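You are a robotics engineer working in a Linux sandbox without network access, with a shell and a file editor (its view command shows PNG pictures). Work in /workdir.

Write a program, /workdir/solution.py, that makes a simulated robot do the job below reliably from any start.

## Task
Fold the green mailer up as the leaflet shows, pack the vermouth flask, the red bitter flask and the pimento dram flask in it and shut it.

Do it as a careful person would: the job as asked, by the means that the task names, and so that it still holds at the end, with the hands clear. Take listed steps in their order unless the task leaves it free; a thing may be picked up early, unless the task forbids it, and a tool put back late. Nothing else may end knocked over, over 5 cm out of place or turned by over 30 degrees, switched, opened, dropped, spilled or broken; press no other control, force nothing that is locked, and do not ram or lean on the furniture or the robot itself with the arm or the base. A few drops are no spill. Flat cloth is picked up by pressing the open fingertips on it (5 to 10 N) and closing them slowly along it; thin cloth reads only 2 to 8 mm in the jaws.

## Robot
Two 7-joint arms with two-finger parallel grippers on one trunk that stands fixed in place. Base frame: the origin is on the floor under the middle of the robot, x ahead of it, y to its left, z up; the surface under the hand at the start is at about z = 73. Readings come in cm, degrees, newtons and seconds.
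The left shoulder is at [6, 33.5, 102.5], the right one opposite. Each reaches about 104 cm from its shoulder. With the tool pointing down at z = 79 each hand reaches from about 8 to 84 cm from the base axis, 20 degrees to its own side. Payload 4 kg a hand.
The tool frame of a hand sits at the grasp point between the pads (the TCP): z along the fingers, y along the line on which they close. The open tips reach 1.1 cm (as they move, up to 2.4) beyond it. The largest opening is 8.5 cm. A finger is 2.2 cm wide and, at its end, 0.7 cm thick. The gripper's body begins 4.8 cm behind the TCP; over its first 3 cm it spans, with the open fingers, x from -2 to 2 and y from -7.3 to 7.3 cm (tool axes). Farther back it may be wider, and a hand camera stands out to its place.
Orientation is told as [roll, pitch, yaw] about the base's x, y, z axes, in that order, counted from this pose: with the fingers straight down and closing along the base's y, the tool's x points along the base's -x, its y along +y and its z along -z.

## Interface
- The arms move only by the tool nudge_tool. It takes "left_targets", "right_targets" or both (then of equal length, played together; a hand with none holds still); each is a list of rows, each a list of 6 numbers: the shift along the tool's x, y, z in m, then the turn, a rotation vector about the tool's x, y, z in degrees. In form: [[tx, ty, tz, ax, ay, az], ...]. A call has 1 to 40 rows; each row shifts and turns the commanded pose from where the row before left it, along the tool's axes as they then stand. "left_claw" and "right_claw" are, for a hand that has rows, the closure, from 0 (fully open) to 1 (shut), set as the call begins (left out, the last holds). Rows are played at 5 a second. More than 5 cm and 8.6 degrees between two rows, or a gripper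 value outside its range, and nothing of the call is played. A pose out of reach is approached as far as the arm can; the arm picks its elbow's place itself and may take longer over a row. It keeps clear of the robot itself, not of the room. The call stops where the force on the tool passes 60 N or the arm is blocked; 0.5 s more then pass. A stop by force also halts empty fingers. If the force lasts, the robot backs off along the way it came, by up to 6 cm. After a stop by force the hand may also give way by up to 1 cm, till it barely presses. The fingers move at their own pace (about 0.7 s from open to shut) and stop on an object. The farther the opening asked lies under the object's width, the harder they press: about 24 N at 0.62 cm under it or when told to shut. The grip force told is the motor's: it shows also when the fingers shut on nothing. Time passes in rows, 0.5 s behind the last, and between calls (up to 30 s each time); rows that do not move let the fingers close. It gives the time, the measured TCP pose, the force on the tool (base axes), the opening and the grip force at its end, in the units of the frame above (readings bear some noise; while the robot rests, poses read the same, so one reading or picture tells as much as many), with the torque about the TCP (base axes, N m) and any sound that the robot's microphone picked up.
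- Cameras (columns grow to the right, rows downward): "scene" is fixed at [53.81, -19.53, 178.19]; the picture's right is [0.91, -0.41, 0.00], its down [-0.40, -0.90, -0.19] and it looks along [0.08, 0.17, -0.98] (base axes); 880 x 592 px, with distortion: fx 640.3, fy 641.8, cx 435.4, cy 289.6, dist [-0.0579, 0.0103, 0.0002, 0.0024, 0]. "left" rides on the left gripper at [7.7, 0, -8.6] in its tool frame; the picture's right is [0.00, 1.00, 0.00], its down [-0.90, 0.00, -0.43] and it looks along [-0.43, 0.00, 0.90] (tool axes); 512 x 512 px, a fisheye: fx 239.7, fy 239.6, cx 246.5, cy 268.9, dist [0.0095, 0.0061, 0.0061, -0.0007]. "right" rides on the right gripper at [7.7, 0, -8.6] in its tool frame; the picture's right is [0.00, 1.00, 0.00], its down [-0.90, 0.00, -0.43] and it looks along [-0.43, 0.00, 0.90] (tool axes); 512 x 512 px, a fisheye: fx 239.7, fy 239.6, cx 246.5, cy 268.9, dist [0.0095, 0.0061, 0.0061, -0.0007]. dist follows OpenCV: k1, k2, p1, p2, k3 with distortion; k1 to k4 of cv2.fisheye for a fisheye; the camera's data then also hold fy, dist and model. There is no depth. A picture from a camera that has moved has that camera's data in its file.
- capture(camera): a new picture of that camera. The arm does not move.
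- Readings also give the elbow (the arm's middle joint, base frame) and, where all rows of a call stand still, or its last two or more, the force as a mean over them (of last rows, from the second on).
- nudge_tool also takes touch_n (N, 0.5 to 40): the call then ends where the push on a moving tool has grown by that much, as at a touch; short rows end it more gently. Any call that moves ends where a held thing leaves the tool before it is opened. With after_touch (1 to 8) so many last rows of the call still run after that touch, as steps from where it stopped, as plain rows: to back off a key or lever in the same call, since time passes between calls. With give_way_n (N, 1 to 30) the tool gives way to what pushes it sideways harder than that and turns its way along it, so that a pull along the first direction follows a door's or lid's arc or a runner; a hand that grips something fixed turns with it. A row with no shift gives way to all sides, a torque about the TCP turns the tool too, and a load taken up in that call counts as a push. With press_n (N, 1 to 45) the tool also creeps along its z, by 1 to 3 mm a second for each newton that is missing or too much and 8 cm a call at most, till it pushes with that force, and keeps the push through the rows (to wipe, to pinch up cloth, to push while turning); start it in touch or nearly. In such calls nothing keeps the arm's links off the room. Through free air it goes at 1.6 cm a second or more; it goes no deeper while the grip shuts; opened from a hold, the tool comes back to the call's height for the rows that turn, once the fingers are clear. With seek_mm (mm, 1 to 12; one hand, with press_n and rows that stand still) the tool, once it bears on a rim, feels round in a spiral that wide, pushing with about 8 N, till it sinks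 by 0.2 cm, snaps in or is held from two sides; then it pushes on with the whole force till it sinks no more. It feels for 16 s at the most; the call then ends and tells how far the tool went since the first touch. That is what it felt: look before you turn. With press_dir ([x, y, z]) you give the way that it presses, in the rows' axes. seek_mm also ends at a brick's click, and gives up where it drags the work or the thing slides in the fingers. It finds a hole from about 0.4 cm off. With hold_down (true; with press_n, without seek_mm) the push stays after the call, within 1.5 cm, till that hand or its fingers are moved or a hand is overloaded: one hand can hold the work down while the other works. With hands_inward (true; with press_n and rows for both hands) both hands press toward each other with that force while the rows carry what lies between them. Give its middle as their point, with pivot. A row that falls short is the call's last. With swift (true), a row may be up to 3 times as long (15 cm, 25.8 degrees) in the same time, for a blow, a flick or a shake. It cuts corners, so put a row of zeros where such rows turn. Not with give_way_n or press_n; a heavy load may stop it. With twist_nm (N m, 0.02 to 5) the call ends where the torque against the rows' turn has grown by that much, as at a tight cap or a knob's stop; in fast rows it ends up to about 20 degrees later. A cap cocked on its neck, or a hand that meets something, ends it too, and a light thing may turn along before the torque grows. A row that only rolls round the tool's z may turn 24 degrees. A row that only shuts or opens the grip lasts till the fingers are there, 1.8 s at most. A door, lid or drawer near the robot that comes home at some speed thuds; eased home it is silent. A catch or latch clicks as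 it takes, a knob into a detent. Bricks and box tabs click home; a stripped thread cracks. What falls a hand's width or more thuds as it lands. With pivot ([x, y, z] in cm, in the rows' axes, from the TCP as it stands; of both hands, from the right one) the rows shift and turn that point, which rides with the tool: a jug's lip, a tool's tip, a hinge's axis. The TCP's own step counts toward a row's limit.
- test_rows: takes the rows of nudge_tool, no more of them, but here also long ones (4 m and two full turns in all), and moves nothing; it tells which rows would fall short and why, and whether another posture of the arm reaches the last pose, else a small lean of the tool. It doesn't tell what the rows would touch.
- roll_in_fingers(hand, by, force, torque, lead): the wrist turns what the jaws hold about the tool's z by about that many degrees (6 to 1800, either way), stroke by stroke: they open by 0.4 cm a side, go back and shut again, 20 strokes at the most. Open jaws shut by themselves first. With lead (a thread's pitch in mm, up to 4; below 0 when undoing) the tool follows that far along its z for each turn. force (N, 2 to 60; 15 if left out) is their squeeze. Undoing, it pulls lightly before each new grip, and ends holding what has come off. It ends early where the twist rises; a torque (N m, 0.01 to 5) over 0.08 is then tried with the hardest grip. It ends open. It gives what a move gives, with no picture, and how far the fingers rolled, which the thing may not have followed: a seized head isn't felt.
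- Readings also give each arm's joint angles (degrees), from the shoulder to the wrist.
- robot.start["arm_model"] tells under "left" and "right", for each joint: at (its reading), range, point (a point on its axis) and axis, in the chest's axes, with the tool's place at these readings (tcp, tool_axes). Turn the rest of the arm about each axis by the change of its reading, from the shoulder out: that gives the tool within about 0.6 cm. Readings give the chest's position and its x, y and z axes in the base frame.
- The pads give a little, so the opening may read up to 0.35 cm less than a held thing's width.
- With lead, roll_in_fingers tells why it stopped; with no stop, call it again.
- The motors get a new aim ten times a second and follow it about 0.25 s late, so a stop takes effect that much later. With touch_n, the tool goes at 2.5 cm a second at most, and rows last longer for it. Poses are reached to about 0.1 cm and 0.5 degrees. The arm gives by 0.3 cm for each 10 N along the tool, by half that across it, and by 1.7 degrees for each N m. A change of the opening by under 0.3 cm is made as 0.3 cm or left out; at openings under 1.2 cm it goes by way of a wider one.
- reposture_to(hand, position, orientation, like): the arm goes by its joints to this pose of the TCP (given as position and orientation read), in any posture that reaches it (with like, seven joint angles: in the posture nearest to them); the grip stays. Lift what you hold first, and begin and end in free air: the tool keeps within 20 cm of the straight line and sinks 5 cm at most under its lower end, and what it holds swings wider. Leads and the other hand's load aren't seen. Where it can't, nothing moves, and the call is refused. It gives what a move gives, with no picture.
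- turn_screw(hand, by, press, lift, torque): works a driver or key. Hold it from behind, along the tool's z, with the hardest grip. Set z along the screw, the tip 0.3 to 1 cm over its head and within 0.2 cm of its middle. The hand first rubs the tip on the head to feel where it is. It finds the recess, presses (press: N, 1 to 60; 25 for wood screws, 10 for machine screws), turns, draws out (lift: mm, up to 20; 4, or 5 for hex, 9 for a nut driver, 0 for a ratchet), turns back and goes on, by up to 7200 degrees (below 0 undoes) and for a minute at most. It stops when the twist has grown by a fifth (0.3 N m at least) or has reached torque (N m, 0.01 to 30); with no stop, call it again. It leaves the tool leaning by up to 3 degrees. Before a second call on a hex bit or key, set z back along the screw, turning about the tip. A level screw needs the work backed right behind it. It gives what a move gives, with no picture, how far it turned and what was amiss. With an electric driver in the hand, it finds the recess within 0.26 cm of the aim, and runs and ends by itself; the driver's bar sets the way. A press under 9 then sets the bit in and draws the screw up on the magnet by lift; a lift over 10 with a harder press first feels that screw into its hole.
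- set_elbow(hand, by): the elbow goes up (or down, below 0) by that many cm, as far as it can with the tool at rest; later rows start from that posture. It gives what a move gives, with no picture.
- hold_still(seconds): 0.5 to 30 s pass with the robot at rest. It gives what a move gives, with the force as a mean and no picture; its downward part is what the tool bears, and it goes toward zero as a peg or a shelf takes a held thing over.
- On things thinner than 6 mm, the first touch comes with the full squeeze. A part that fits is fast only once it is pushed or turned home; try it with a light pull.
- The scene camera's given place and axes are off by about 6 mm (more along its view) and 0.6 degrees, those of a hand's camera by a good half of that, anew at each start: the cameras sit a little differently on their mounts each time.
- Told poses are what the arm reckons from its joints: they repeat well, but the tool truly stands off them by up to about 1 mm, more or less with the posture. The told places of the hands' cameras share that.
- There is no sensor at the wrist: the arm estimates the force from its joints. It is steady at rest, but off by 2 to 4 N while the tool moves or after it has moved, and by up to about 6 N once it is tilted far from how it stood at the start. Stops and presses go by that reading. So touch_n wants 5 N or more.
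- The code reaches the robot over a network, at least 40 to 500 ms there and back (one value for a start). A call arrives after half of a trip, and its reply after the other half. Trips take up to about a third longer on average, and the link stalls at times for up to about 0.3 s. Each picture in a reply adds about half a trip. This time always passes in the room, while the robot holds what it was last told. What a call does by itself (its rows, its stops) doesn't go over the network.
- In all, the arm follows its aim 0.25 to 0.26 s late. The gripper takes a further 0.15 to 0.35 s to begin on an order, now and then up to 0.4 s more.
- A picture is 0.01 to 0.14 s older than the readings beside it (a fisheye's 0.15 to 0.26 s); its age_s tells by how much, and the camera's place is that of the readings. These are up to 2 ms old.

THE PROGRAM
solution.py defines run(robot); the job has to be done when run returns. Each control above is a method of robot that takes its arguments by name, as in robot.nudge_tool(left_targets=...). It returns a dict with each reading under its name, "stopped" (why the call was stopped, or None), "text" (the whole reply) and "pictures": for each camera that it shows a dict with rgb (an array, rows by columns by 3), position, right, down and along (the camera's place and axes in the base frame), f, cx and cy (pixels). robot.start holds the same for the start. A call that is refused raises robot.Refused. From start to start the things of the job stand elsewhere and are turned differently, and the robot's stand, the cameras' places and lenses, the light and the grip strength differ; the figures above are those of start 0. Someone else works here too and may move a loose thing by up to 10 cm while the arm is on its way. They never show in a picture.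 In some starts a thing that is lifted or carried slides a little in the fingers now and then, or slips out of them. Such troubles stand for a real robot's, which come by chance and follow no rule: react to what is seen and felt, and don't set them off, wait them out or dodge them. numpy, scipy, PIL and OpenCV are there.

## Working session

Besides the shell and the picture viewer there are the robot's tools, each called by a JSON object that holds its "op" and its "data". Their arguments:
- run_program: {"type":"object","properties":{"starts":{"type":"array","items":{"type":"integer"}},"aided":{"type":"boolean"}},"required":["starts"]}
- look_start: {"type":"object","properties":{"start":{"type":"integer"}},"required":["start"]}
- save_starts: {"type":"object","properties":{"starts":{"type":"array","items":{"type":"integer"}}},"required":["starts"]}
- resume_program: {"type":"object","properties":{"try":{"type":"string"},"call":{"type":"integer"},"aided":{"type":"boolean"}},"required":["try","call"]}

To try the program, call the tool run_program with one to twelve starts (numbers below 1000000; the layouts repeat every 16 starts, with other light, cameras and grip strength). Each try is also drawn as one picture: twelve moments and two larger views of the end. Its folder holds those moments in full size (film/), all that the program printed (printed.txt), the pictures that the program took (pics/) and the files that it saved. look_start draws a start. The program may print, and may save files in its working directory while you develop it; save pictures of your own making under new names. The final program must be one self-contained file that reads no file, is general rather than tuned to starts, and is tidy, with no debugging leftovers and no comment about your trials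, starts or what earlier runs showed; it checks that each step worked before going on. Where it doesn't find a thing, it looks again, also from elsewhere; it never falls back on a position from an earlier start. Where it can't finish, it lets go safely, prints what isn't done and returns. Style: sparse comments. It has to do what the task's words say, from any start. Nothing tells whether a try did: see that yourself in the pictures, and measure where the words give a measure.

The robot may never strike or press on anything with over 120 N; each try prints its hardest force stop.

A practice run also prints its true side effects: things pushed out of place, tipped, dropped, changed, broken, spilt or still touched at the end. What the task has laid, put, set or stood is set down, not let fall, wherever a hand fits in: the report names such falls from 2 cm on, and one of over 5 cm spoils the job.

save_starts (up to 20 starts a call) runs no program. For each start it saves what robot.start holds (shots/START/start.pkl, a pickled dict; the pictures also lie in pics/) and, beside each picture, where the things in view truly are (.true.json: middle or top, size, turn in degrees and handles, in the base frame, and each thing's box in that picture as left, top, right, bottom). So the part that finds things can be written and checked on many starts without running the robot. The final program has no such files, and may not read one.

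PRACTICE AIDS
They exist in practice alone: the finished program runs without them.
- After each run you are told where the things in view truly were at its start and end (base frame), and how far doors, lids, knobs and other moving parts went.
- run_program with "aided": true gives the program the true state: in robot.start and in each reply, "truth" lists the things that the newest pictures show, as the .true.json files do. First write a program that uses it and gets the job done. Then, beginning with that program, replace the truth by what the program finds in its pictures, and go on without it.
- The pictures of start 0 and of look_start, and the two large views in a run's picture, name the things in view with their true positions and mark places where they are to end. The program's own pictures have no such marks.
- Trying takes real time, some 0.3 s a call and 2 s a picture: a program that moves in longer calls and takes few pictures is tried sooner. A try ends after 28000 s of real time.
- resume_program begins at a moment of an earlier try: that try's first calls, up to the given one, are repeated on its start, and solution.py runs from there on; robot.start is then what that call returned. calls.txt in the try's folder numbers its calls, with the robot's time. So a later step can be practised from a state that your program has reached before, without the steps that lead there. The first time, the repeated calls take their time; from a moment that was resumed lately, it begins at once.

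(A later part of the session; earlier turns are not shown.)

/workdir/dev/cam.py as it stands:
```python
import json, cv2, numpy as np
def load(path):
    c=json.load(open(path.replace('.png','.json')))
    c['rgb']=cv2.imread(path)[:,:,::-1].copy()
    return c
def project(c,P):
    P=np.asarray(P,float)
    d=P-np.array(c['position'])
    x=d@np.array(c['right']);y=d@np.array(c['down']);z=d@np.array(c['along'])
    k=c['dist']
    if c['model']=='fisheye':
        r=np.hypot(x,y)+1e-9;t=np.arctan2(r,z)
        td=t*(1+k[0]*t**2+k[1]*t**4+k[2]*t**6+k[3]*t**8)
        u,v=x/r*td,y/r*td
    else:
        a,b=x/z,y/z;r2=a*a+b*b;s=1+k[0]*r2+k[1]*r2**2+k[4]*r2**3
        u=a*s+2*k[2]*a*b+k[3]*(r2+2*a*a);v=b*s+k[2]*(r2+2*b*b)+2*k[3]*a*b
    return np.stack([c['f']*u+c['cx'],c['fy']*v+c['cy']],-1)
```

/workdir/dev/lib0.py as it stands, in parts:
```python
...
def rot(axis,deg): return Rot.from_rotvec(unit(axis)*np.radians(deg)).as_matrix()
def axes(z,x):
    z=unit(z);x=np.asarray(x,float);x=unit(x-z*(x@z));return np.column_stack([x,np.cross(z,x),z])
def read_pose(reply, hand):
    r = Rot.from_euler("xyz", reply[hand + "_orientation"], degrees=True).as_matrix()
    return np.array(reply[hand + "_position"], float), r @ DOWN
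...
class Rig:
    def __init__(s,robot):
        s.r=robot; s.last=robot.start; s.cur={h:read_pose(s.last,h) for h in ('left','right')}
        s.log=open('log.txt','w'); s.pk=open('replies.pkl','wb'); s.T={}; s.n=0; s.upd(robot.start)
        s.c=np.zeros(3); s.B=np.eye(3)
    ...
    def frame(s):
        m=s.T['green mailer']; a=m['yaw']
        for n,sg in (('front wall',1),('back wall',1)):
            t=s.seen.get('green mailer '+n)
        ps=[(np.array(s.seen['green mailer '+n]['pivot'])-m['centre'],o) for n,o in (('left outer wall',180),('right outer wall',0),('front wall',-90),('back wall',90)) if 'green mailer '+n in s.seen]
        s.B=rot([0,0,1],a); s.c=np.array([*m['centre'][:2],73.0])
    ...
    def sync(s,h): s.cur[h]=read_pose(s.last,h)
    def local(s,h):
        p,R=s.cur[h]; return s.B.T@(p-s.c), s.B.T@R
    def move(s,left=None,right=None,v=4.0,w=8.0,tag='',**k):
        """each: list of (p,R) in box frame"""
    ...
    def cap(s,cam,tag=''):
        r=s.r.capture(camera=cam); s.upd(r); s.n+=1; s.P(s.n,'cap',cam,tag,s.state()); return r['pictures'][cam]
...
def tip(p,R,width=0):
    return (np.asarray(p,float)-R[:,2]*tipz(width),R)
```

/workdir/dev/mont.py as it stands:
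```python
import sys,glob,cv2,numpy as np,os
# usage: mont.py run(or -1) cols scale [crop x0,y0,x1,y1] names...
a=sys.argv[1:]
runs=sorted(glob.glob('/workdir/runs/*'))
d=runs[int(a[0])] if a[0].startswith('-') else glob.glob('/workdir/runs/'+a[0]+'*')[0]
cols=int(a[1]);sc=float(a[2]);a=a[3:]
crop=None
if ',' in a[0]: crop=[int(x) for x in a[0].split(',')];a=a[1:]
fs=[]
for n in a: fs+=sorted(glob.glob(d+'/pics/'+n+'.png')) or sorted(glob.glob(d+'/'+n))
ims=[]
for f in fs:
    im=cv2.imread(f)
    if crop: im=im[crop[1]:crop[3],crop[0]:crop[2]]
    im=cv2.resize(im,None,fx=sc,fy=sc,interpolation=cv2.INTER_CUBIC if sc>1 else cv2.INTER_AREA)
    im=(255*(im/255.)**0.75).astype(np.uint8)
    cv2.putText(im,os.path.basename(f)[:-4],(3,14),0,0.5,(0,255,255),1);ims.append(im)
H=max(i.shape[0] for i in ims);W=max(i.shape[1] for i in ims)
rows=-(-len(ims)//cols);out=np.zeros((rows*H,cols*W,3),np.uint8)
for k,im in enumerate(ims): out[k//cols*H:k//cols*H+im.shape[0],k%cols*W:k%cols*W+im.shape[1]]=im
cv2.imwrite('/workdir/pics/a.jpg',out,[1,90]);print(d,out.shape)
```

{"op": "run_program", "data": {"starts": [1], "aided": true}}

```text
start 1: the program ran to its end; ended at 71 s after 33 calls; force stops 0; side effects: kit box is still touched; kit box back is still touched; picture: runs/007_start1/film.png
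truly, at the start (base frame, cm): green mailer middle [42.6, 16.0, 73.1], turned -94.0 degrees; vermouth flask middle [31.9, -9.3, 74.1], turned 152.0 degrees; green mailer inside top [43.0, 16.0, 73.3], turned -94.0 degrees; red bitter flask middle [57.6, -3.6, 74.1], turned 110.0 degrees; pimento dram flask middle [56.7, -16.8, 74.1], turned 165.0 degrees; green mailer right inner wall middle [41.4, -2.7, 73.1], turned to 0.0 degrees (shut 90.0, open 0.0); green mailer right wall top middle [41.6, 0.4, 73.1], turned to 0.0 degrees (shut 90.0, open 0.0); green mailer right back ear middle [50.3, 3.4, 73.1], turned to 0.0 degrees (shut 90.0, open 0.0); green mailer right lid wing middle [59.1, 4.2, 73.1], turned to 0.0 degrees (shut 90.0, open 0.0); green mailer right outer wall middle [41.8, 3.5, 73.1], turned to -0.0 degrees (shut 90.0, open 0.0); green mailer left outer wall middle [43.4, 28.6, 73.1], turned to -0.0 degrees (shut 90.0, open 0.0); green mailer left wall top middle [43.5, 31.7, 73.1], turned to 0.0 degrees (shut 90.0, open 0.0); green mailer left back ear middle [51.8, 27.6, 73.1], turned to 0.0 degrees (shut 90.0, open 0.0); green mailer left inner wall middle [43.7, 34.7, 73.1], turned to 0.0 degrees (shut 90.0, open 0.0); green mailer left front ear middle [34.8, 28.6, 73.1], turned to -0.0 degrees (shut 90.0, open 0.0); green mailer back wall middle [51.2, 15.5, 73.1], turned to -0.0 degrees (shut 90.0, open 0.0)
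truly, at the end (base frame, cm): green mailer middle [42.6, 16.0, 73.1], turned -93.0 degrees; vermouth flask middle [31.9, -9.3, 74.1], turned 152.0 degrees; green mailer inside top [43.0, 16.0, 73.3], turned -93.0 degrees; red bitter flask middle [57.6, -3.6, 74.1], turned 110.0 degrees; pimento dram flask middle [56.7, -16.8, 74.1], turned 165.0 degrees; green mailer back wall middle [51.3, 15.5, 73.1], turned to -0.0 degrees (shut 90.0, open 0.0); green mailer left back ear middle [51.9, 27.6, 73.2], turned to 0.0 degrees (shut 90.0, open 0.0); green mailer left outer wall middle [43.4, 28.6, 73.1], turned to 0.0 degrees (shut 90.0, open 0.0); green mailer front wall middle [34.0, 16.5, 73.2], turned to 0.0 degrees (shut 90.0, open 0.0); green mailer left wall top middle [43.6, 31.7, 73.2], turned to -0.0 degrees (shut 90.0, open 0.0); green mailer lid middle [59.7, 15.0, 73.1], turned to 0.0 degrees (shut 90.0, open 0.0); green mailer left lid wing middle [60.5, 25.6, 73.2], turned to 0.0 degrees (shut 90.0, open 0.0); green mailer left inner wall middle [43.7, 34.7, 73.2], turned to -0.0 degrees (shut 90.0, open 0.0); green mailer left front ear middle [34.8, 28.6, 73.2], turned to 0.0 degrees (shut 90.0, open 0.0); green mailer right front ear middle [33.4, 4.4, 73.2], turned to 0.0 degrees (shut 90.0, open 0.0); green mailer right back ear middle [50.4, 3.4, 73.2], turned to 0.0 degrees (shut 90.0, open 0.0)
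truly, parts that move: green mailer right inner wall turns from 90 (shut) to 0 (open) degrees: 0 at the start, 0 to 0 on the way, 0 at the end; green mailer right wall top turns from 90 (shut) to 0 (open) degrees: 0 at the start, 0 to 0 on the way, -0 at the end; green mailer right back ear turns from 90 (shut) to 0 (open) degrees: 0 at the start, 0 to 0 on the way, 0 at the end; green mailer right lid wing turns from 90 (shut) to 0 (open) degrees: 0 at the start, 0 to 0 on the way, 0 at the end; green mailer right outer wall turns from 90 (shut) to 0 (open) degrees: -0 at the start, -0 to -0 on the way, -0 at the end; green mailer left outer wall turns from 90 (shut) to 0 (open) degrees: -0 at the start, -0 to -0 on the way, 0 at the end; green mailer left wall top turns from 90 (shut) to 0 (open) degrees: 0 at the start, 0 to 0 on the way, -0 at the end; green mailer left back ear turns from 90 (shut) to 0 (open) degrees: 0 at the start, 0 to 0 on the way, 0 at the end
```

```bash
cd /workdir; d=$(ls -d runs/* | tail -1); cat $d/log.txt; python3 dev/mont.py -1 3 1 '0[0-9][1-9]_left' '0[1-9]0_left'
```

```text
1  t=6 l 42.05,2.87,100.79 f3,6,-1 w8.5 r 41.94,-10.01,94.02 f1,-0,2 w0.0 | box 42.6,16.0,73.1 -94 t0  
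2 cap left  
3  t=10 r 41.98,-9.98,94.02 f-1,1,0 w0.0 |  
4 cap left  
5  t=11 r 42.03,-1.97,99.99 f0,-1,-1 w0.0 |  
6 cap left  
7  t=14 r 42.00,-2.00,99.99 f-0,-1,-1 w8.5 |  
8 cap left  
9  t=18 l 42.05,25.04,104.10 f1,-1,-1 w8.5 r 34.92,-4.99,100.01 f1,0,-2 w0.0 |  
10 cap scene  
11  t=21 l -4.22,4.58,2.41 f-2,3,0 w8.5 r 4.48,-13.08,4.25 f-1,-1,1 w0.0 | box 0.0,0.0,0.1 -94 t0  
12  t=23 l -4.20,4.61,1.73 f-6,-5,36 w8.5 |  
13 cap left  
14  t=27 r 2.46,-11.96,2.64 f-1,-9,2 w0.0 |  
15 lift t=29 r 2.50,-11.20,4.21 f-0,1,-1 w0.0 | box 0.0,0.0,0.1 -93 t0  
16 lift t=31 r 2.51,-10.41,5.77 f-2,-0,-2 w0.0 |  
17 cap right  
18 rel t=32 r 2.46,-13.14,2.79 f1,0,-0 w0.0 |  
19 cap scene  
20 to 60 t=36 r 2.52,-9.31,5.66 f-1,-1,-1 w0.0 |  
21 rel t=38 r 2.43,-11.53,2.99 f1,1,1 w0.0 |  
22 to 90 t=42 r 2.47,-6.71,6.44 f-1,-2,-1 w0.0 |  
23 cap left  
24 rel t=45 r 2.48,-11.11,3.86 f-1,2,1 w0.0 |  
25 to 120 t=49 r 2.50,-4.78,6.08 f-1,-1,1 w0.0 |  
26 rel t=52 r 2.44,-10.41,4.60 f-1,0,0 w0.0 |  
27 to 150 t=58 r 2.43,-3.26,4.68 f-1,-1,-0 w0.0 |  
28 rel t=60 r 2.47,-9.81,5.20 f1,1,1 w0.0 |  
29 to 175 t=66 r 2.39,-2.72,3.20 f0,-0,3 w0.0 |  
30 cap left  
31 rel t=69 r 2.37,-9.19,5.67 f-0,2,-0 w0.0 |  
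32  t=70 r 2.40,-13.01,11.56 f-1,1,-2 w0.0 |  
33 cap scene  
/workdir/runs/007_start1 (1536, 1536, 3)
```

View /workdir/pics/a.jpg

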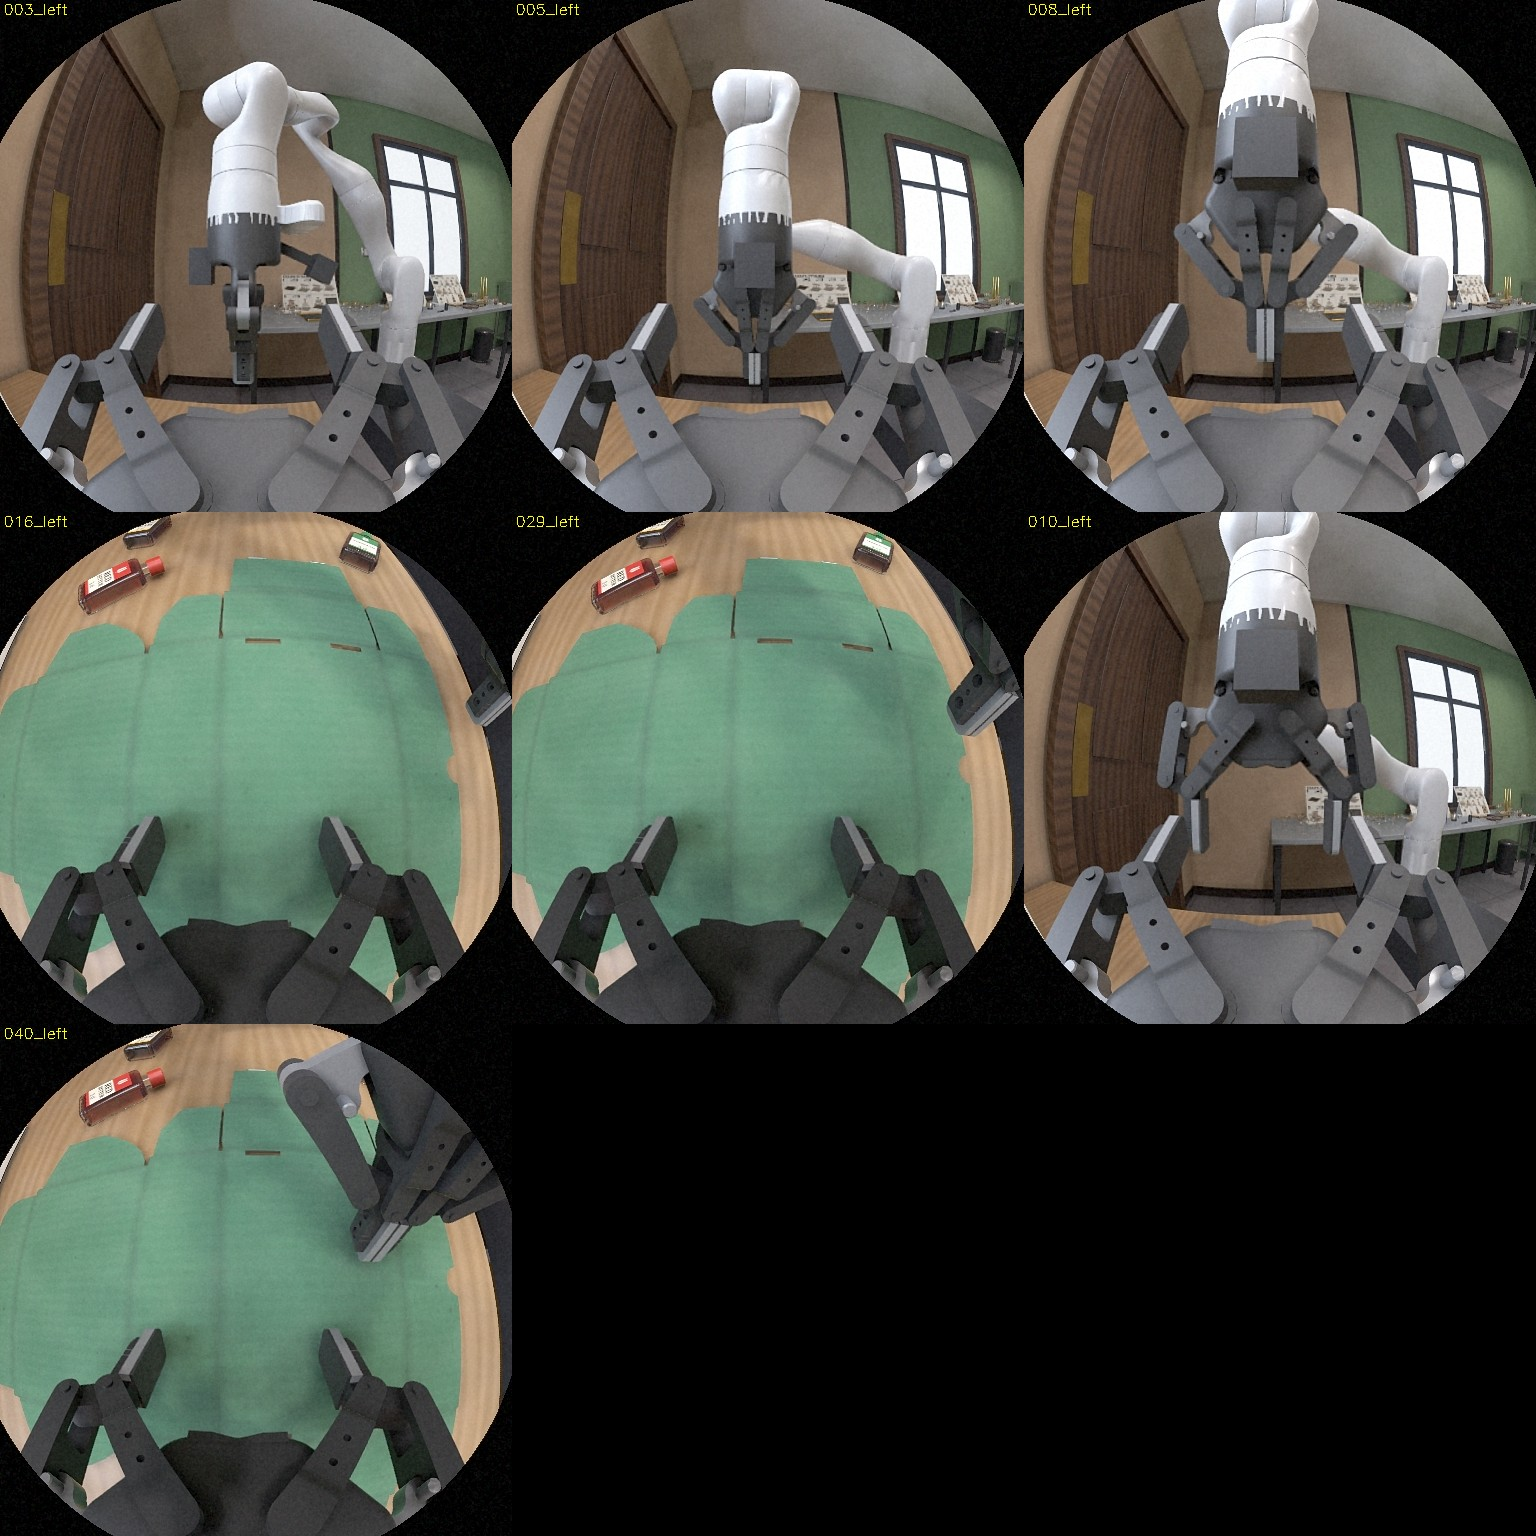

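```bash
cd /workdir; python3 - <<'EOF'
import sys,pickle;sys.path.insert(0,'dev')
from cam import *
exec(open('dev/lib0.py').read())
d='runs/007_start1/'
f=open(d+'replies.pkl','rb');R=[]
while 1:
    try:R.append(pickle.load(f))
    except EOFError:break
out=[]
S=26
for pic,k,ax,o in (('003',0,0,0),('008',2,1,-1.1),('010',3,1,-1.1)):
    p,M=read_pose(R[k],'right');cm=load(d+'pics/%s_left.png'%pic)
    a,z=np.meshgrid(np.arange(-8 if ax else -8,9 if ax else 11,1/S),np.arange(-22,3.5,1/S))
    P=p+a[...,None]*M[:,ax]+z[...,None]*M[:,2]+o*M[:,0]
    uv=project(cm,P).astype(np.float32)
    im=cv2.remap(cm['rgb'],uv[...,0],uv[...,1],cv2.INTER_CUBIC)
    im=(255*(im/255.)**0.6).astype(np.uint8)
    for x in range(-8,11):
        for y in range(-22,4):
            cv2.circle(im,(int((x+8)*S),int((y+22)*S)),1,(255,0,0),-1)
            if x==-8 and y%2==0:cv2.putText(im,str(y),(0,int((y+22)*S)+4),0,0.4,(255,255,0))
        if x%2==0:cv2.putText(im,str(x),(int((x+8)*S)-5,12),0,0.4,(255,255,0))
    out.append(im)
cv2.imwrite('pics/a.jpg',np.hstack(out)[:,:,::-1])
print(R[0]['text'][-900:])
EOF
cat > dev/e6.py <<'EOF'
Z=np.array([0,0,1.])
def run(robot):
    g=Rig(robot);g.cap('scene');g.frame()
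    RL=rot([0,1,0],-35)@axes([0,0,-1],[1,0,0])
    offL=np.array([-1.1,0,1.1])
    PL=lambda z:(np.array([-3.5,3.0,z])-RL@offL,RL)
    RA=axes([0,0,-1],[0,-1,0]); RB=axes([0,0,-1],[1,0,0])
    g.move(left=[PL(10),PL(0.9)],right=[tip([4,-13,20],RA),tip([4,-13,5],RA)],right_claw=1)
    g.move(left=[PL(0.5)]*5,press_n=40,press_dir=list(RL.T@-Z),hold_down=True)
    g.cap('left')
    L=5.5;h=np.array([3,-5.9,0]);o=np.array([0,-1.,0])
    F=lambda:g.seen['green mailer front wall']['now']
    def trial(name,R,off,claw,pens):
        g.P('==',name)
        T=lambda x,z:(h+o*x+Z*z-R@off,R)
        def arc(a,r,dz=0):
            a=np.radians(a);return T(r*np.cos(a)+0.15*np.sin(a),0.15+r*np.sin(a)-0.15*np.cos(a)-dz)
        g.move(right=[T(L+0.8,4),T(L+0.8,0.5)],right_claw=claw)
        for pen in pens:
            g.move(right=[T(L+0.6,0.4),T(L+0.6,-0.08),T(L+0.6,-0.08),T(L-pen,-0.08),T(L-pen,-0.08),T(L-pen,-0.08)],v=0.5,tag='pen%.1f'%pen)
            for a0 in (0,8,16,24):
                g.move(right=[arc(a,L-pen) for a in np.linspace(a0+2,a0+8,4)],tag='lift')
                if a0 and F()<a0-6: break
            g.move(right=[T(L+0.6,3)],tag='rel')
            if F()>3:
                g.move(right=[T(L-2,4),T(L-2,0.5),T(L-2,4)],tag='flatten')
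                break
    trial('wide',RA,np.array([-1.0,0,2.3]),1,[0.6,1.0,1.4])
    R=rot([1,0,0],6)@RB
    sg=np.sign((R.T@o)[1])
    trial('pad',R,np.array([0,3.0*sg,1.8]),0.3,[0.4,0.8,1.2])
EOF
cat dev/lib0.py dev/e6.py > solution.py
```

```text
time: 6.0
left_position: [42.05, 2.87, 100.79]
left_orientation: [179.4, 64.4, -90.8]
left_ft_force: [3.0, 5.7, -1.3]
left_moment: [0.21, -0.09, -0.16]
left_gripper_width: 8.5
left_grasp_force: 0.0
left_joint angles: [-43.3, 108.6, -74.4, 116.0, -43.5, 33.5, 154.3]
left_elbow: [34.52, 61.19, 89.62]
right_position: [41.94, -10.01, 94.02]
right_orientation: [0.0, 0.1, 0.0]
right_ft_force: [0.9, -0.2, 1.5]
right_moment: [0.0, 0.12, -0.08]
right_gripper_width: 0.0
right_grasp_force: 17.8
right_joint angles: [2.3, 29.0, -44.4, 98.2, 22.5, 62.0, 126.2]
right_elbow: [25.99, -32.89, 139.52]
left joints allow a turn about the tool's z of: [70.0, -360.0]
right joints allow a turn about the tool's z of: [360.0, -90.0]
chest position: [-0.01, -0.0, 102.49]
chest axes: [[1.0, 0.0, -0.0001], [0.0, 1.0, 0.0], [0.0001, 0.0, 1.0]]
```

View /workdir/pics/a.jpg

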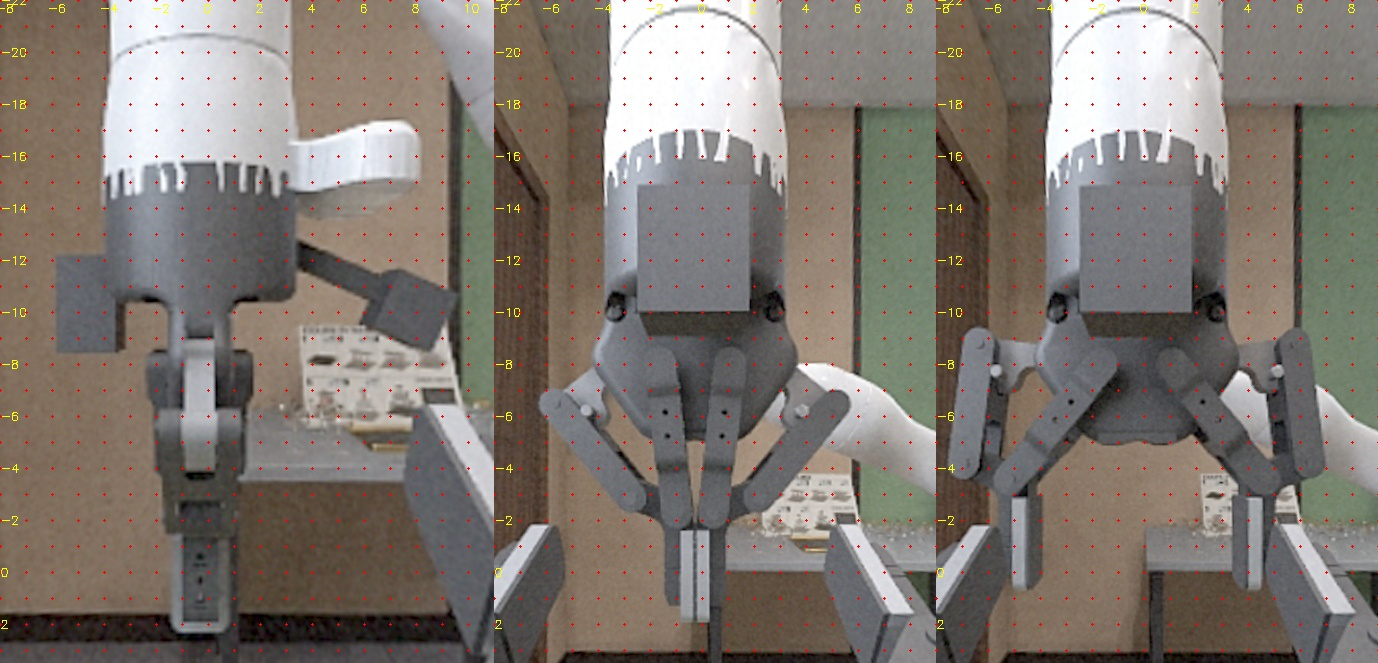

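{"op": "run_program", "data": {"starts": [1], "aided": true}}

```text
start 1: the program ran to its end; ended at 54 s after 31 calls; force stops 0; side effects: kit box is still touched; kit box back is still touched; picture: runs/008_start1/film.png
truly, at the start (base frame, cm): green mailer middle [42.6, 16.0, 73.1], turned -94.0 degrees; vermouth flask middle [31.9, -9.3, 74.1], turned 152.0 degrees; green mailer inside top [43.0, 16.0, 73.3], turned -94.0 degrees; red bitter flask middle [57.6, -3.6, 74.1], turned 110.0 degrees; pimento dram flask middle [56.7, -16.8, 74.1], turned 165.0 degrees; green mailer right inner wall middle [41.4, -2.7, 73.1], turned to 0.0 degrees (shut 90.0, open 0.0); green mailer right wall top middle [41.6, 0.4, 73.1], turned to 0.0 degrees (shut 90.0, open 0.0); green mailer right back ear middle [50.3, 3.4, 73.1], turned to 0.0 degrees (shut 90.0, open 0.0); green mailer right lid wing middle [59.1, 4.2, 73.1], turned to 0.0 degrees (shut 90.0, open 0.0); green mailer right outer wall middle [41.8, 3.5, 73.1], turned to -0.0 degrees (shut 90.0, open 0.0); green mailer left outer wall middle [43.4, 28.6, 73.1], turned to -0.0 degrees (shut 90.0, open 0.0); green mailer left wall top middle [43.5, 31.7, 73.1], turned to 0.0 degrees (shut 90.0, open 0.0); green mailer left back ear middle [51.8, 27.6, 73.1], turned to 0.0 degrees (shut 90.0, open 0.0); green mailer left inner wall middle [43.7, 34.7, 73.1], turned to 0.0 degrees (shut 90.0, open 0.0); green mailer left front ear middle [34.8, 28.6, 73.1], turned to -0.0 degrees (shut 90.0, open 0.0); green mailer back wall middle [51.2, 15.5, 73.1], turned to -0.0 degrees (shut 90.0, open 0.0)
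truly, at the end (base frame, cm): green mailer middle [43.0, 16.0, 73.1], turned -92.0 degrees; vermouth flask middle [31.9, -9.3, 74.1], turned 152.0 degrees; green mailer inside top [43.4, 16.0, 73.3], turned -92.0 degrees; red bitter flask middle [57.6, -3.6, 74.1], turned 110.0 degrees; pimento dram flask middle [56.7, -16.8, 74.1], turned 165.0 degrees; green mailer front wall middle [34.4, 16.3, 73.3], turned to 3.4 degrees (shut 90.0, open 0.0); green mailer back wall middle [51.7, 15.6, 73.1], turned to -0.0 degrees (shut 90.0, open 0.0); green mailer left outer wall middle [43.5, 28.6, 73.2], turned to 0.1 degrees (shut 90.0, open 0.0); green mailer left back ear middle [52.0, 27.7, 73.2], turned to 0.1 degrees (shut 90.0, open 0.0); green mailer right front ear middle [34.0, 4.2, 73.3], turned to 0.0 degrees (shut 90.0, open 0.0); green mailer right outer wall middle [42.5, 3.4, 73.2], turned to 0.1 degrees (shut 90.0, open 0.0); green mailer left front ear middle [35.0, 28.4, 73.3], turned to 0.0 degrees (shut 90.0, open 0.0); green mailer lid middle [60.2, 15.3, 73.1], turned to 0.0 degrees (shut 90.0, open 0.0); green mailer right wall top middle [42.4, 0.3, 73.2], turned to -0.0 degrees (shut 90.0, open 0.0); green mailer left inner wall middle [43.8, 34.7, 73.2], turned to -0.0 degrees (shut 90.0, open 0.0); green mailer right back ear middle [51.1, 3.5, 73.2], turned to 0.1 degrees (shut 90.0, open 0.0)
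truly, parts that move: green mailer right inner wall turns from 90 (shut) to 0 (open) degrees: 0 at the start, 0 to 0 on the way, 0 at the end; green mailer right wall top turns from 90 (shut) to 0 (open) degrees: 0 at the start, 0 to 0 on the way, -0 at the end; green mailer right back ear turns from 90 (shut) to 0 (open) degrees: 0 at the start, 0 to 0.1 on the way, 0.1 at the end; green mailer right lid wing turns from 90 (shut) to 0 (open) degrees: 0 at the start, 0 to 0 on the way, 0 at the end; green mailer right outer wall turns from 90 (shut) to 0 (open) degrees: -0 at the start, -0 to 0.1 on the way, 0.1 at the end; green mailer left outer wall turns from 90 (shut) to 0 (open) degrees: -0 at the start, -0 to 0.1 on the way, 0.1 at the end; green mailer left wall top turns from 90 (shut) to 0 (open) degrees: 0 at the start, 0 to 0 on the way, -0 at the end; green mailer left back ear turns from 90 (shut) to 0 (open) degrees: 0 at the start, 0 to 0.1 on the way, 0.1 at the end
```

```bash
cd /workdir; d=$(ls -d runs/* | tail -1); cat $d/log.txt
```

```text
1 cap scene  box 42.6,16.0,73.1 -94 t0 
2  t=4 l -3.13,2.96,2.43 f-1,1,-2 w8.5 r 3.96,-13.09,7.28 f-0,0,1 w0.0 | box 0.0,0.0,0.1 -94 t0  
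3  t=6 l -3.11,2.95,1.71 f-5,-2,40 w8.5 |  
4 cap left  
== wide
5  t=7 r 2.95,-13.26,2.84 f0,1,1 w0.0 |  
6 pen0.6 t=10 r 2.87,-12.52,2.41 f1,-10,6 w0.0 |  
7 lift t=11 r 2.89,-12.46,2.88 f-2,-8,-2 w0.0 | F=5 
8 lift t=13 r 2.99,-11.70,3.62 f-0,2,1 w0.0 |  
9 rel t=14 r 3.01,-13.07,5.31 f-0,2,-0 w0.0 |  
10 pen1.0 t=17 r 2.95,-12.45,2.42 f1,-15,5 w0.0 |  
11 lift t=19 r 2.99,-12.33,2.80 f-2,-13,-3 w0.0 | box -0.0,0.1,0.1 -93 t0 F=4 
12 lift t=20 r 2.95,-12.28,3.33 f-1,-11,-4 w0.0 | F=9 
13 lift t=22 r 2.92,-11.24,4.14 f0,1,-0 w0.0 |  
14 rel t=23 r 2.98,-13.07,5.41 f-0,0,-0 w0.0 |  
15 pen1.4 t=26 r 2.97,-12.29,2.41 f2,-18,6 w0.0 |  
16 lift t=28 r 3.00,-12.11,2.71 f0,-15,-0 w0.0 | box -0.0,0.3,0.1 -93 t0 F=3 
17 lift t=29 r 3.01,-12.02,3.26 f1,-15,-2 w0.0 | F=8 
18 lift t=31 r 3.05,-11.89,3.77 f-0,-14,-3 w0.0 | F=14 
19 lift t=32 r 3.05,-10.45,4.57 f-0,1,-1 w0.0 | box -0.0,0.4,0.1 -92 t0 F=2 
20 rel t=33 r 3.04,-13.04,5.41 f-0,1,0 w0.0 | F=2 
== pad
21  t=37 r 2.98,-9.47,2.70 f1,-0,1 w6.0 | F=2 
22 pen0.4 t=39 r 2.97,-8.31,2.23 f0,-4,3 w6.0 | F=2 
23 lift t=40 r 2.96,-8.23,2.90 f0,-1,-1 w6.0 | F=2 
24 lift t=42 r 2.96,-8.08,3.57 f-0,-1,-1 w6.0 | F=2 
25 rel t=44 r 2.94,-9.26,5.16 f0,0,-1 w6.0 | F=2 
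26 pen0.8 t=47 r 2.84,-8.06,2.22 f-0,-3,3 w6.0 | F=2 
27 lift t=48 r 2.91,-8.05,2.66 f-1,-4,-3 w6.0 | F=5 
28 lift t=50 r 2.97,-7.69,3.43 f0,1,-1 w6.0 | F=3 
29 lift t=52 r 2.94,-7.48,4.01 f1,1,-3 w6.0 | F=3 
30 rel t=52 r 3.04,-9.25,5.13 f-0,-0,-0 w6.0 | F=3 
31 flatten t=54 r 2.96,-6.65,6.14 f-0,1,1 w6.0 | F=3 
```

```bash
cd /workdir
python3 - <<'EOF'
import sys;sys.path.insert(0,'dev')
from cam import *
S=3.0
gy,gx=np.meshgrid(np.arange(70,-55,-1/S),np.arange(105,5,-1/S))
P=np.stack([gx,gy,gx*0+73],-1)
ims=[]
for i in range(16):
    cm=load(f'shots/{i}/pics/000_scene.png');uv=project(cm,P).astype(np.float32)
    im=cv2.remap(cm['rgb'],uv[...,0],uv[...,1],cv2.INTER_LINEAR)
    im=(255*(im/255.)**0.7).astype(np.uint8)
    for x in range(20,101,20):
        cv2.line(im,(0,int((105-x)*S)),(999,int((105-x)*S)),(0,0,255));cv2.putText(im,str(x),(0,int((105-x)*S)),0,0.35,(255,255,0))
    for y in range(-40,61,20): cv2.line(im,(int((70-y)*S),0),(int((70-y)*S),999),(255,0,0) if y==0 else (0,0,255))
    cv2.putText(im,str(i),(30,20),0,0.6,(255,255,0),2);ims.append(im)
cv2.imwrite('pics/a.jpg',np.vstack([np.hstack(ims[r*4:r*4+4]) for r in range(4)])[:,:,::-1])
EOF
```

```text
(no output)
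```

View /workdir/pics/a.jpg

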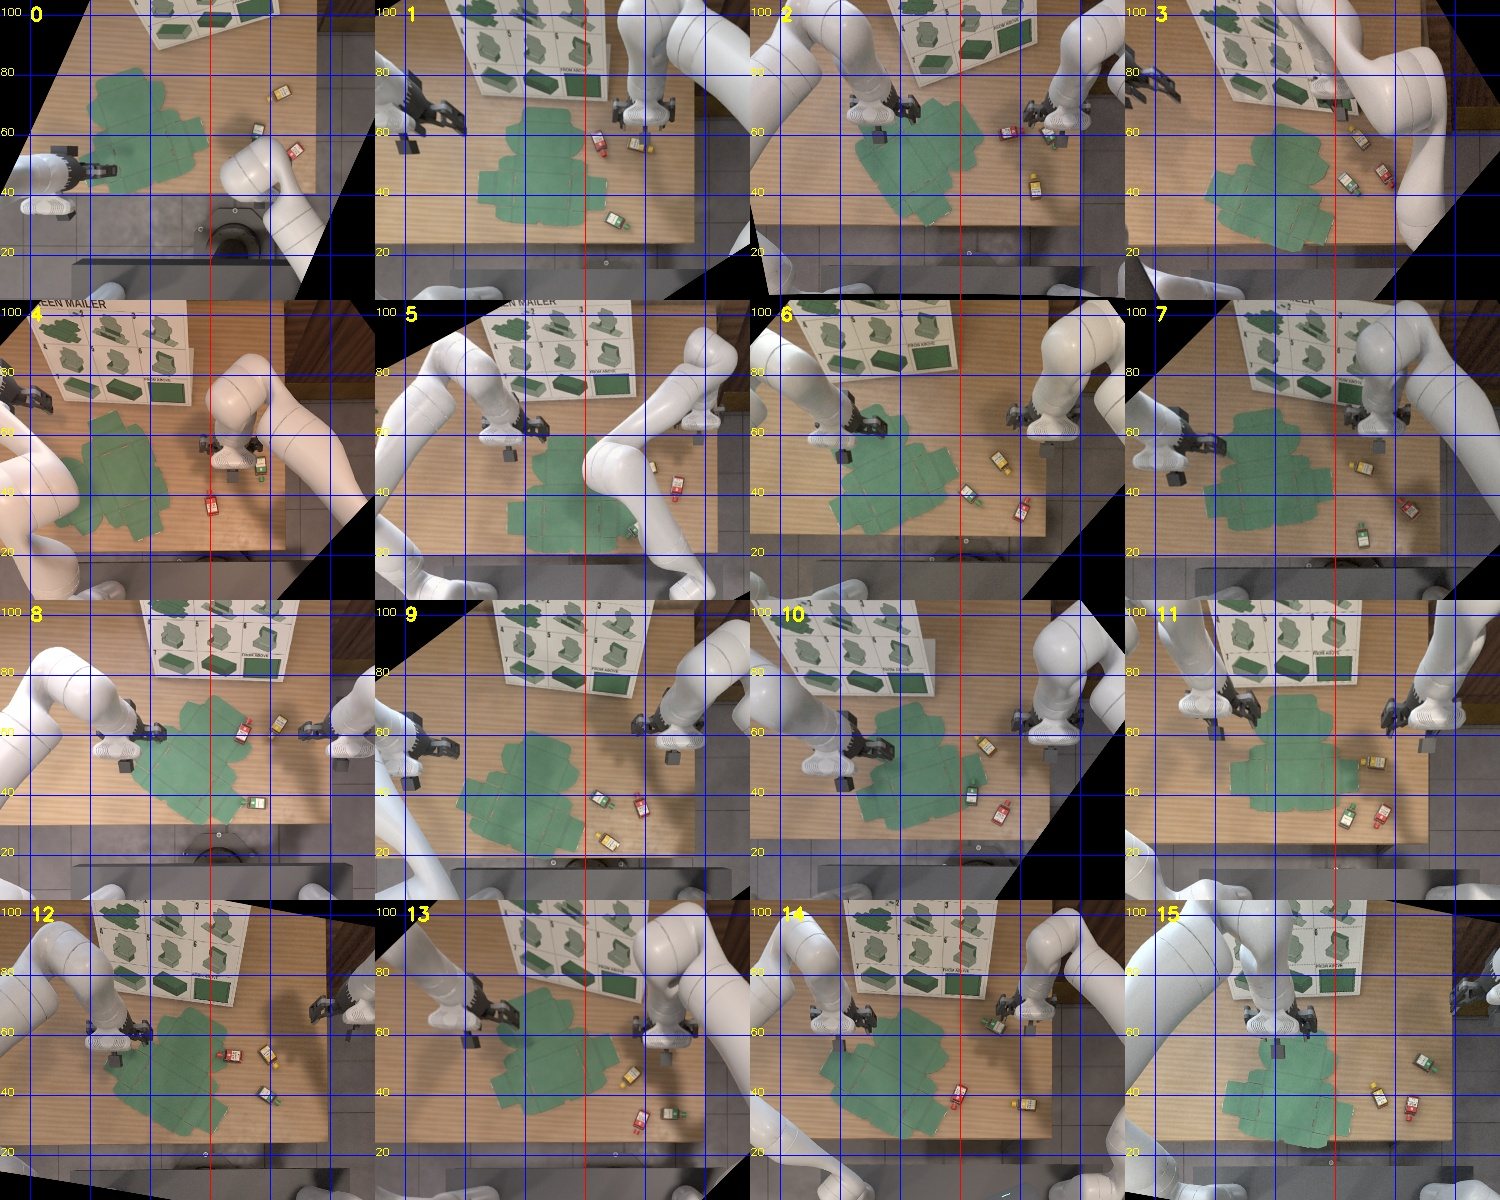

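```bash
cd /workdir
cat > dev/f1.py <<'EOF'
Z=np.array([0,0,1.]);X=np.array([1.,0,0]);Y=np.array([0,1.,0])
HAND={-1:'left',1:'right'}
def hold(g,s,x,y,tilt=35,force=40,claw=0,z=0.3):
    h=HAND[s];R=rot(Y,s*tilt)@axes(-Z,-s*X)
    off=np.array([-1.1,0,1.1 if claw==0 else 2.35])
    P=lambda dz:(np.array([x,y,z+dz])-R@off,R)
    g.move(**{h:[P(10)],h+'_claw':claw});g.sync(h)
    g.move(**{h:[P(0.5)]})
    g.move(**{h:[P(0.2)]*4},press_n=force,press_dir=list(R.T@-Z),hold_down=True,tag='hold')
def unhold(g,s,dz=8):
    h=HAND[s];p,R=g.local(h);g.move(**{h:[(p+Z*dz,R)]},tag='unhold');g.sync(h)
def ang(g,n): return g.T['green mailer '+n]['now']
def front(g):
    L=5.5;R0=axes(-Z,-Y)
    def T(r,a,x=-2.6,drop=0,tilt=0):
        R=rot(Y,-tilt)@R0;a=np.radians(a)
        q=np.array([x,-5.9-r*np.cos(a)-0.15*np.sin(a),0.15+r*np.sin(a)-0.15*np.cos(a)-drop])
        return (q-R@np.array([-1.1,0,2.35]),R)
    g.move(left=[T(L+1,0,drop=-10),T(L+0.7,0,drop=-0.5)],left_claw=1)
    for pen,top in ((1.3,24),(0.9,32)):
        g.move(left=[T(L+0.7,0,drop=-0.3),T(L+0.6,0,drop=0.1),T(L+0.6,0,drop=0.1),T(L-pen,0,drop=0.1),T(L-pen,0,drop=0.1)],v=0.6,tag='pen')
        for a0 in range(0,top,8):
            g.move(left=[T(L-pen,a,drop=-pen*np.sin(np.radians(a))) for a in np.linspace(a0+4,a0+8,2)],tag='lift')
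        if top==24: g.move(left=[T(L+0.9,20),T(L+0.7,0,drop=-0.5)],tag='rel')
    g.move(left=[T(L-np.interp(a,[32,56],[0.9,0.4]),a,drop=-0.45*np.interp(a,[32,56],[1,0])) for a in (40,48,56)],tag='56')
    def push(a):
        if a<=90: return T(L-0.2*np.interp(a,[56,90],[2,0]),a,drop=np.interp(a,[56,90],[0,1.6]),x=np.interp(a,[56,90],[-2.6,-3.5]),tilt=np.interp(a,[56,90],[0,12]))
        return T(L-1.6,a,x=np.interp(a,[90,130],[-3.5,-5]),tilt=np.interp(a,[90,130],[12,25]),drop=-np.interp(a,[90,130],[0,0.3]))
    a0=56
    for am in (90,130,176):
        g.move(left=[push(a) for a in np.linspace(a0,am,int((am-a0)/8)+2)]+[push(am)]*3,tag='to %d'%am)
        a0=am
    g.cap('right')
    g.move(left=[push(a) for a in np.linspace(176,130,5)]+[push(130)]*3,tag='back')
    g.move(left=[push(a) for a in np.linspace(130,70,5)],tag='rel')
    p,R=g.local('left');g.move(left=[(p+Z*9,R)],tag='up')
def lid1(g):
    L=22.1;R=rot(X,10)@axes(-Z,-Y)
    def T(r,a,drop=0):
        a=np.radians(a)
        return (np.array([-3,5.9+r*np.cos(a),r*np.sin(a)-drop])-R@np.array([1.1,0,2.35]),R)
    g.move(left=[T(L-12,0,-15),T(L+0.8,0,-6),T(L+0.8,0,-0.5)])
    g.move(left=[T(L+0.6,0,0.1),T(L+0.6,0,0.1),T(L-0.6,0,0.1),T(L-0.6,0,0.1)],v=0.6,tag='pen')
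    for a0 in (0,10,20,30):
        g.move(left=[T(L-0.6,a) for a in np.linspace(a0+2,a0+10,5)],tag='lift')
    g.cap('scene')
    g.move(left=[T(L+2,40)],tag='rel')
    g.move(left=[T(L+2,40)]*3,tag='rel')
def run(robot):
    g=Rig(robot);g.cap('scene');g.frame()
    hold(g,1,1.5,4.8)
    g.cap('right')
    front(g)
    lid1(g)
    g.cap('scene')
EOF
cat dev/lib0.py dev/f1.py > solution.py
```

```text
(no output)
```

{"op": "run_program", "data": {"starts": [1], "aided": true}}

```text
start 1: the program ran to its end; ended at 54 s after 34 calls; force stops 0; side effects: kit box is still touched; kit box back is still touched; picture: runs/009_start1/film.png
truly, at the start (base frame, cm): green mailer middle [42.6, 16.0, 73.1], turned -94.0 degrees; vermouth flask middle [31.9, -9.3, 74.1], turned 152.0 degrees; green mailer inside top [43.0, 16.0, 73.3], turned -94.0 degrees; red bitter flask middle [57.6, -3.6, 74.1], turned 110.0 degrees; pimento dram flask middle [56.7, -16.8, 74.1], turned 165.0 degrees; green mailer right inner wall middle [41.4, -2.7, 73.1], turned to 0.0 degrees (shut 90.0, open 0.0); green mailer right wall top middle [41.6, 0.4, 73.1], turned to 0.0 degrees (shut 90.0, open 0.0); green mailer right back ear middle [50.3, 3.4, 73.1], turned to 0.0 degrees (shut 90.0, open 0.0); green mailer right lid wing middle [59.1, 4.2, 73.1], turned to 0.0 degrees (shut 90.0, open 0.0); green mailer right outer wall middle [41.8, 3.5, 73.1], turned to -0.0 degrees (shut 90.0, open 0.0); green mailer left outer wall middle [43.4, 28.6, 73.1], turned to -0.0 degrees (shut 90.0, open 0.0); green mailer left wall top middle [43.5, 31.7, 73.1], turned to 0.0 degrees (shut 90.0, open 0.0); green mailer left back ear middle [51.8, 27.6, 73.1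], turned to 0.0 degrees (shut 90.0, open 0.0); green mailer left inner wall middle [43.7, 34.7, 73.1], turned to 0.0 degrees (shut 90.0, open 0.0); green mailer left front ear middle [34.8, 28.6, 73.1], turned to -0.0 degrees (shut 90.0, open 0.0); green mailer back wall middle [51.2, 15.5, 73.1], turned to -0.0 degrees (shut 90.0, open 0.0)
truly, at the end (base frame, cm): green mailer middle [43.1, 16.3, 73.1], turned -94.0 degrees; vermouth flask middle [31.9, -9.3, 74.1], turned 152.0 degrees; green mailer inside top [43.5, 16.2, 73.3], turned -94.0 degrees; red bitter flask middle [57.6, -3.6, 74.1], turned 110.0 degrees; pimento dram flask middle [56.7, -16.8, 74.1], turned 165.0 degrees; green mailer back wall middle [51.7, 15.7, 73.1], turned to -0.0 degrees (shut 90.0, open 0.0); green mailer right back ear middle [50.8, 3.6, 73.2], turned to 0.1 degrees (shut 90.0, open 0.0); green mailer right outer wall middle [42.2, 3.7, 73.2], turned to 0.1 degrees (shut 90.0, open 0.0); green mailer lid middle [60.2, 15.1, 73.7], turned to 5.8 degrees (shut 90.0, open 0.0); green mailer front wall middle [34.5, 16.8, 73.2], turned to 0.5 degrees (shut 90.0, open 0.0); green mailer left back ear middle [52.4, 27.8, 73.2], turned to 0.1 degrees (shut 90.0, open 0.0); green mailer left outer wall middle [43.9, 28.8, 73.2], turned to 0.0 degrees (shut 90.0, open 0.0); green mailer right wall top middle [42.0, 0.6, 73.2], turned to -0.0 degrees (shut 90.0, open 0.0); green mailer right lid wing middle [59.6, 4.4, 73.7], turned to 0.1 degrees (shut 90.0, open 0.0); green mailer tuck flap middle [68.2, 14.6, 74.6], turned to 0.5 degrees (shut 90.0, open 0.0); green mailer right front ear middle [33.8, 4.7, 73.2], turned to 0.0 degrees (shut 90.0, open 0.0)
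truly, parts that move: green mailer right inner wall turns from 90 (shut) to 0 (open) degrees: 0 at the start, 0 to 0 on the way, 0 at the end; green mailer right wall top turns from 90 (shut) to 0 (open) degrees: 0 at the start, 0 to 0 on the way, -0 at the end; green mailer right back ear turns from 90 (shut) to 0 (open) degrees: 0 at the start, 0 to 0.1 on the way, 0.1 at the end; green mailer right lid wing turns from 90 (shut) to 0 (open) degrees: 0 at the start, 0 to 0.1 on the way, 0.1 at the end; green mailer right outer wall turns from 90 (shut) to 0 (open) degrees: -0 at the start, -0 to 0.1 on the way, 0.1 at the end; green mailer left outer wall turns from 90 (shut) to 0 (open) degrees: -0 at the start, -0 to 0.1 on the way, 0 at the end; green mailer left wall top turns from 90 (shut) to 0 (open) degrees: 0 at the start, 0 to 0 on the way, -0 at the end; green mailer left back ear turns from 90 (shut) to 0 (open) degrees: 0 at the start, 0 to 0.1 on the way, 0.1 at the end
```

```bash
cd /workdir; d=$(ls -d runs/* | tail -1); cat $d/log.txt
```

```text
1 cap scene  box 42.6,16.0,73.1 -94 t0 
2  t=4 r 1.27,4.86,11.85 f1,0,1 w8.5 | box 0.0,0.0,0.1 -94 t0  
3  t=5 r 1.13,4.70,2.35 f-0,-1,2 w8.5 |  
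4 hold t=6 r 1.12,4.71,1.78 f10,-9,37 w8.5 | box -0.1,-0.0,0.1 -94 t0  
5 cap right  
6  t=10 l -2.49,-13.31,2.93 f-1,1,1 w0.0 |  
7 pen t=12 l -2.72,-12.10,2.40 f-2,-15,9 w0.0 | box -0.2,0.4,0.1 -94 t0  
8 lift t=13 l -2.76,-11.93,2.91 f-1,-10,-3 w0.0 | box -0.2,0.5,0.1 -94 t0 F=5 
9 lift t=14 l -2.54,-11.12,3.85 f-0,1,-1 w0.0 |  
10 lift t=16 l -2.54,-10.98,4.64 f-1,1,1 w0.0 |  
11 rel t=17 l -2.54,-13.30,2.86 f-2,2,-2 w0.0 |  
12 pen t=19 l -2.55,-11.98,2.40 f1,-4,3 w0.0 |  
13 lift t=20 l -2.56,-11.93,2.99 f1,-3,-2 w0.0 | F=6 
14 lift t=21 l -2.52,-11.52,3.89 f1,2,-2 w0.0 |  
15 lift t=22 l -2.54,-11.37,4.65 f-1,1,0 w0.0 |  
16 lift t=23 l -2.53,-11.07,5.35 f0,2,-1 w0.0 |  
17 56 t=24 l -2.53,-10.03,6.71 f-1,1,-2 w0.0 |  
18 to 90 t=27 l -3.94,-7.16,6.42 f-1,-1,-1 w0.0 |  
19 to 130 t=30 l -5.90,-4.68,5.75 f0,1,1 w0.0 |  
20 to 176 t=32 l -5.90,-3.18,3.02 f0,2,0 w0.0 |  
21 cap right  
22 back t=35 l -5.96,-4.65,5.69 f-2,3,-1 w0.0 |  
23 rel t=37 l -3.20,-9.00,6.74 f-1,3,-1 w0.0 |  
24 up t=39 l -3.25,-8.93,15.64 f-1,1,1 w0.0 |  
25  t=42 l -2.95,29.45,3.09 f1,-0,2 w0.0 |  
26 pen t=44 l -3.15,28.83,2.71 f0,15,-1 w0.0 | T=1 
27 lift t=46 l -3.16,28.35,6.50 f0,13,-1 w0.0 | L=13 T=5 
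28 lift t=48 l -3.15,27.17,9.89 f-2,9,-2 w0.0 | L=25 T=6 
29 lift t=49 l -3.05,25.22,13.21 f-2,2,-2 w0.0 | L=6 
30 lift t=51 l -2.98,23.07,16.34 f-3,4,1 w0.0 | box -0.3,0.5,0.1 -94 t0 L=6 
31 cap scene  L=6
32 rel t=52 l -2.94,25.00,17.97 f-0,3,-1 w0.0 | L=6 
33 rel t=54 l -2.99,25.04,18.04 f-1,1,1 w0.0 | L=6 
34 cap scene  L=6
```

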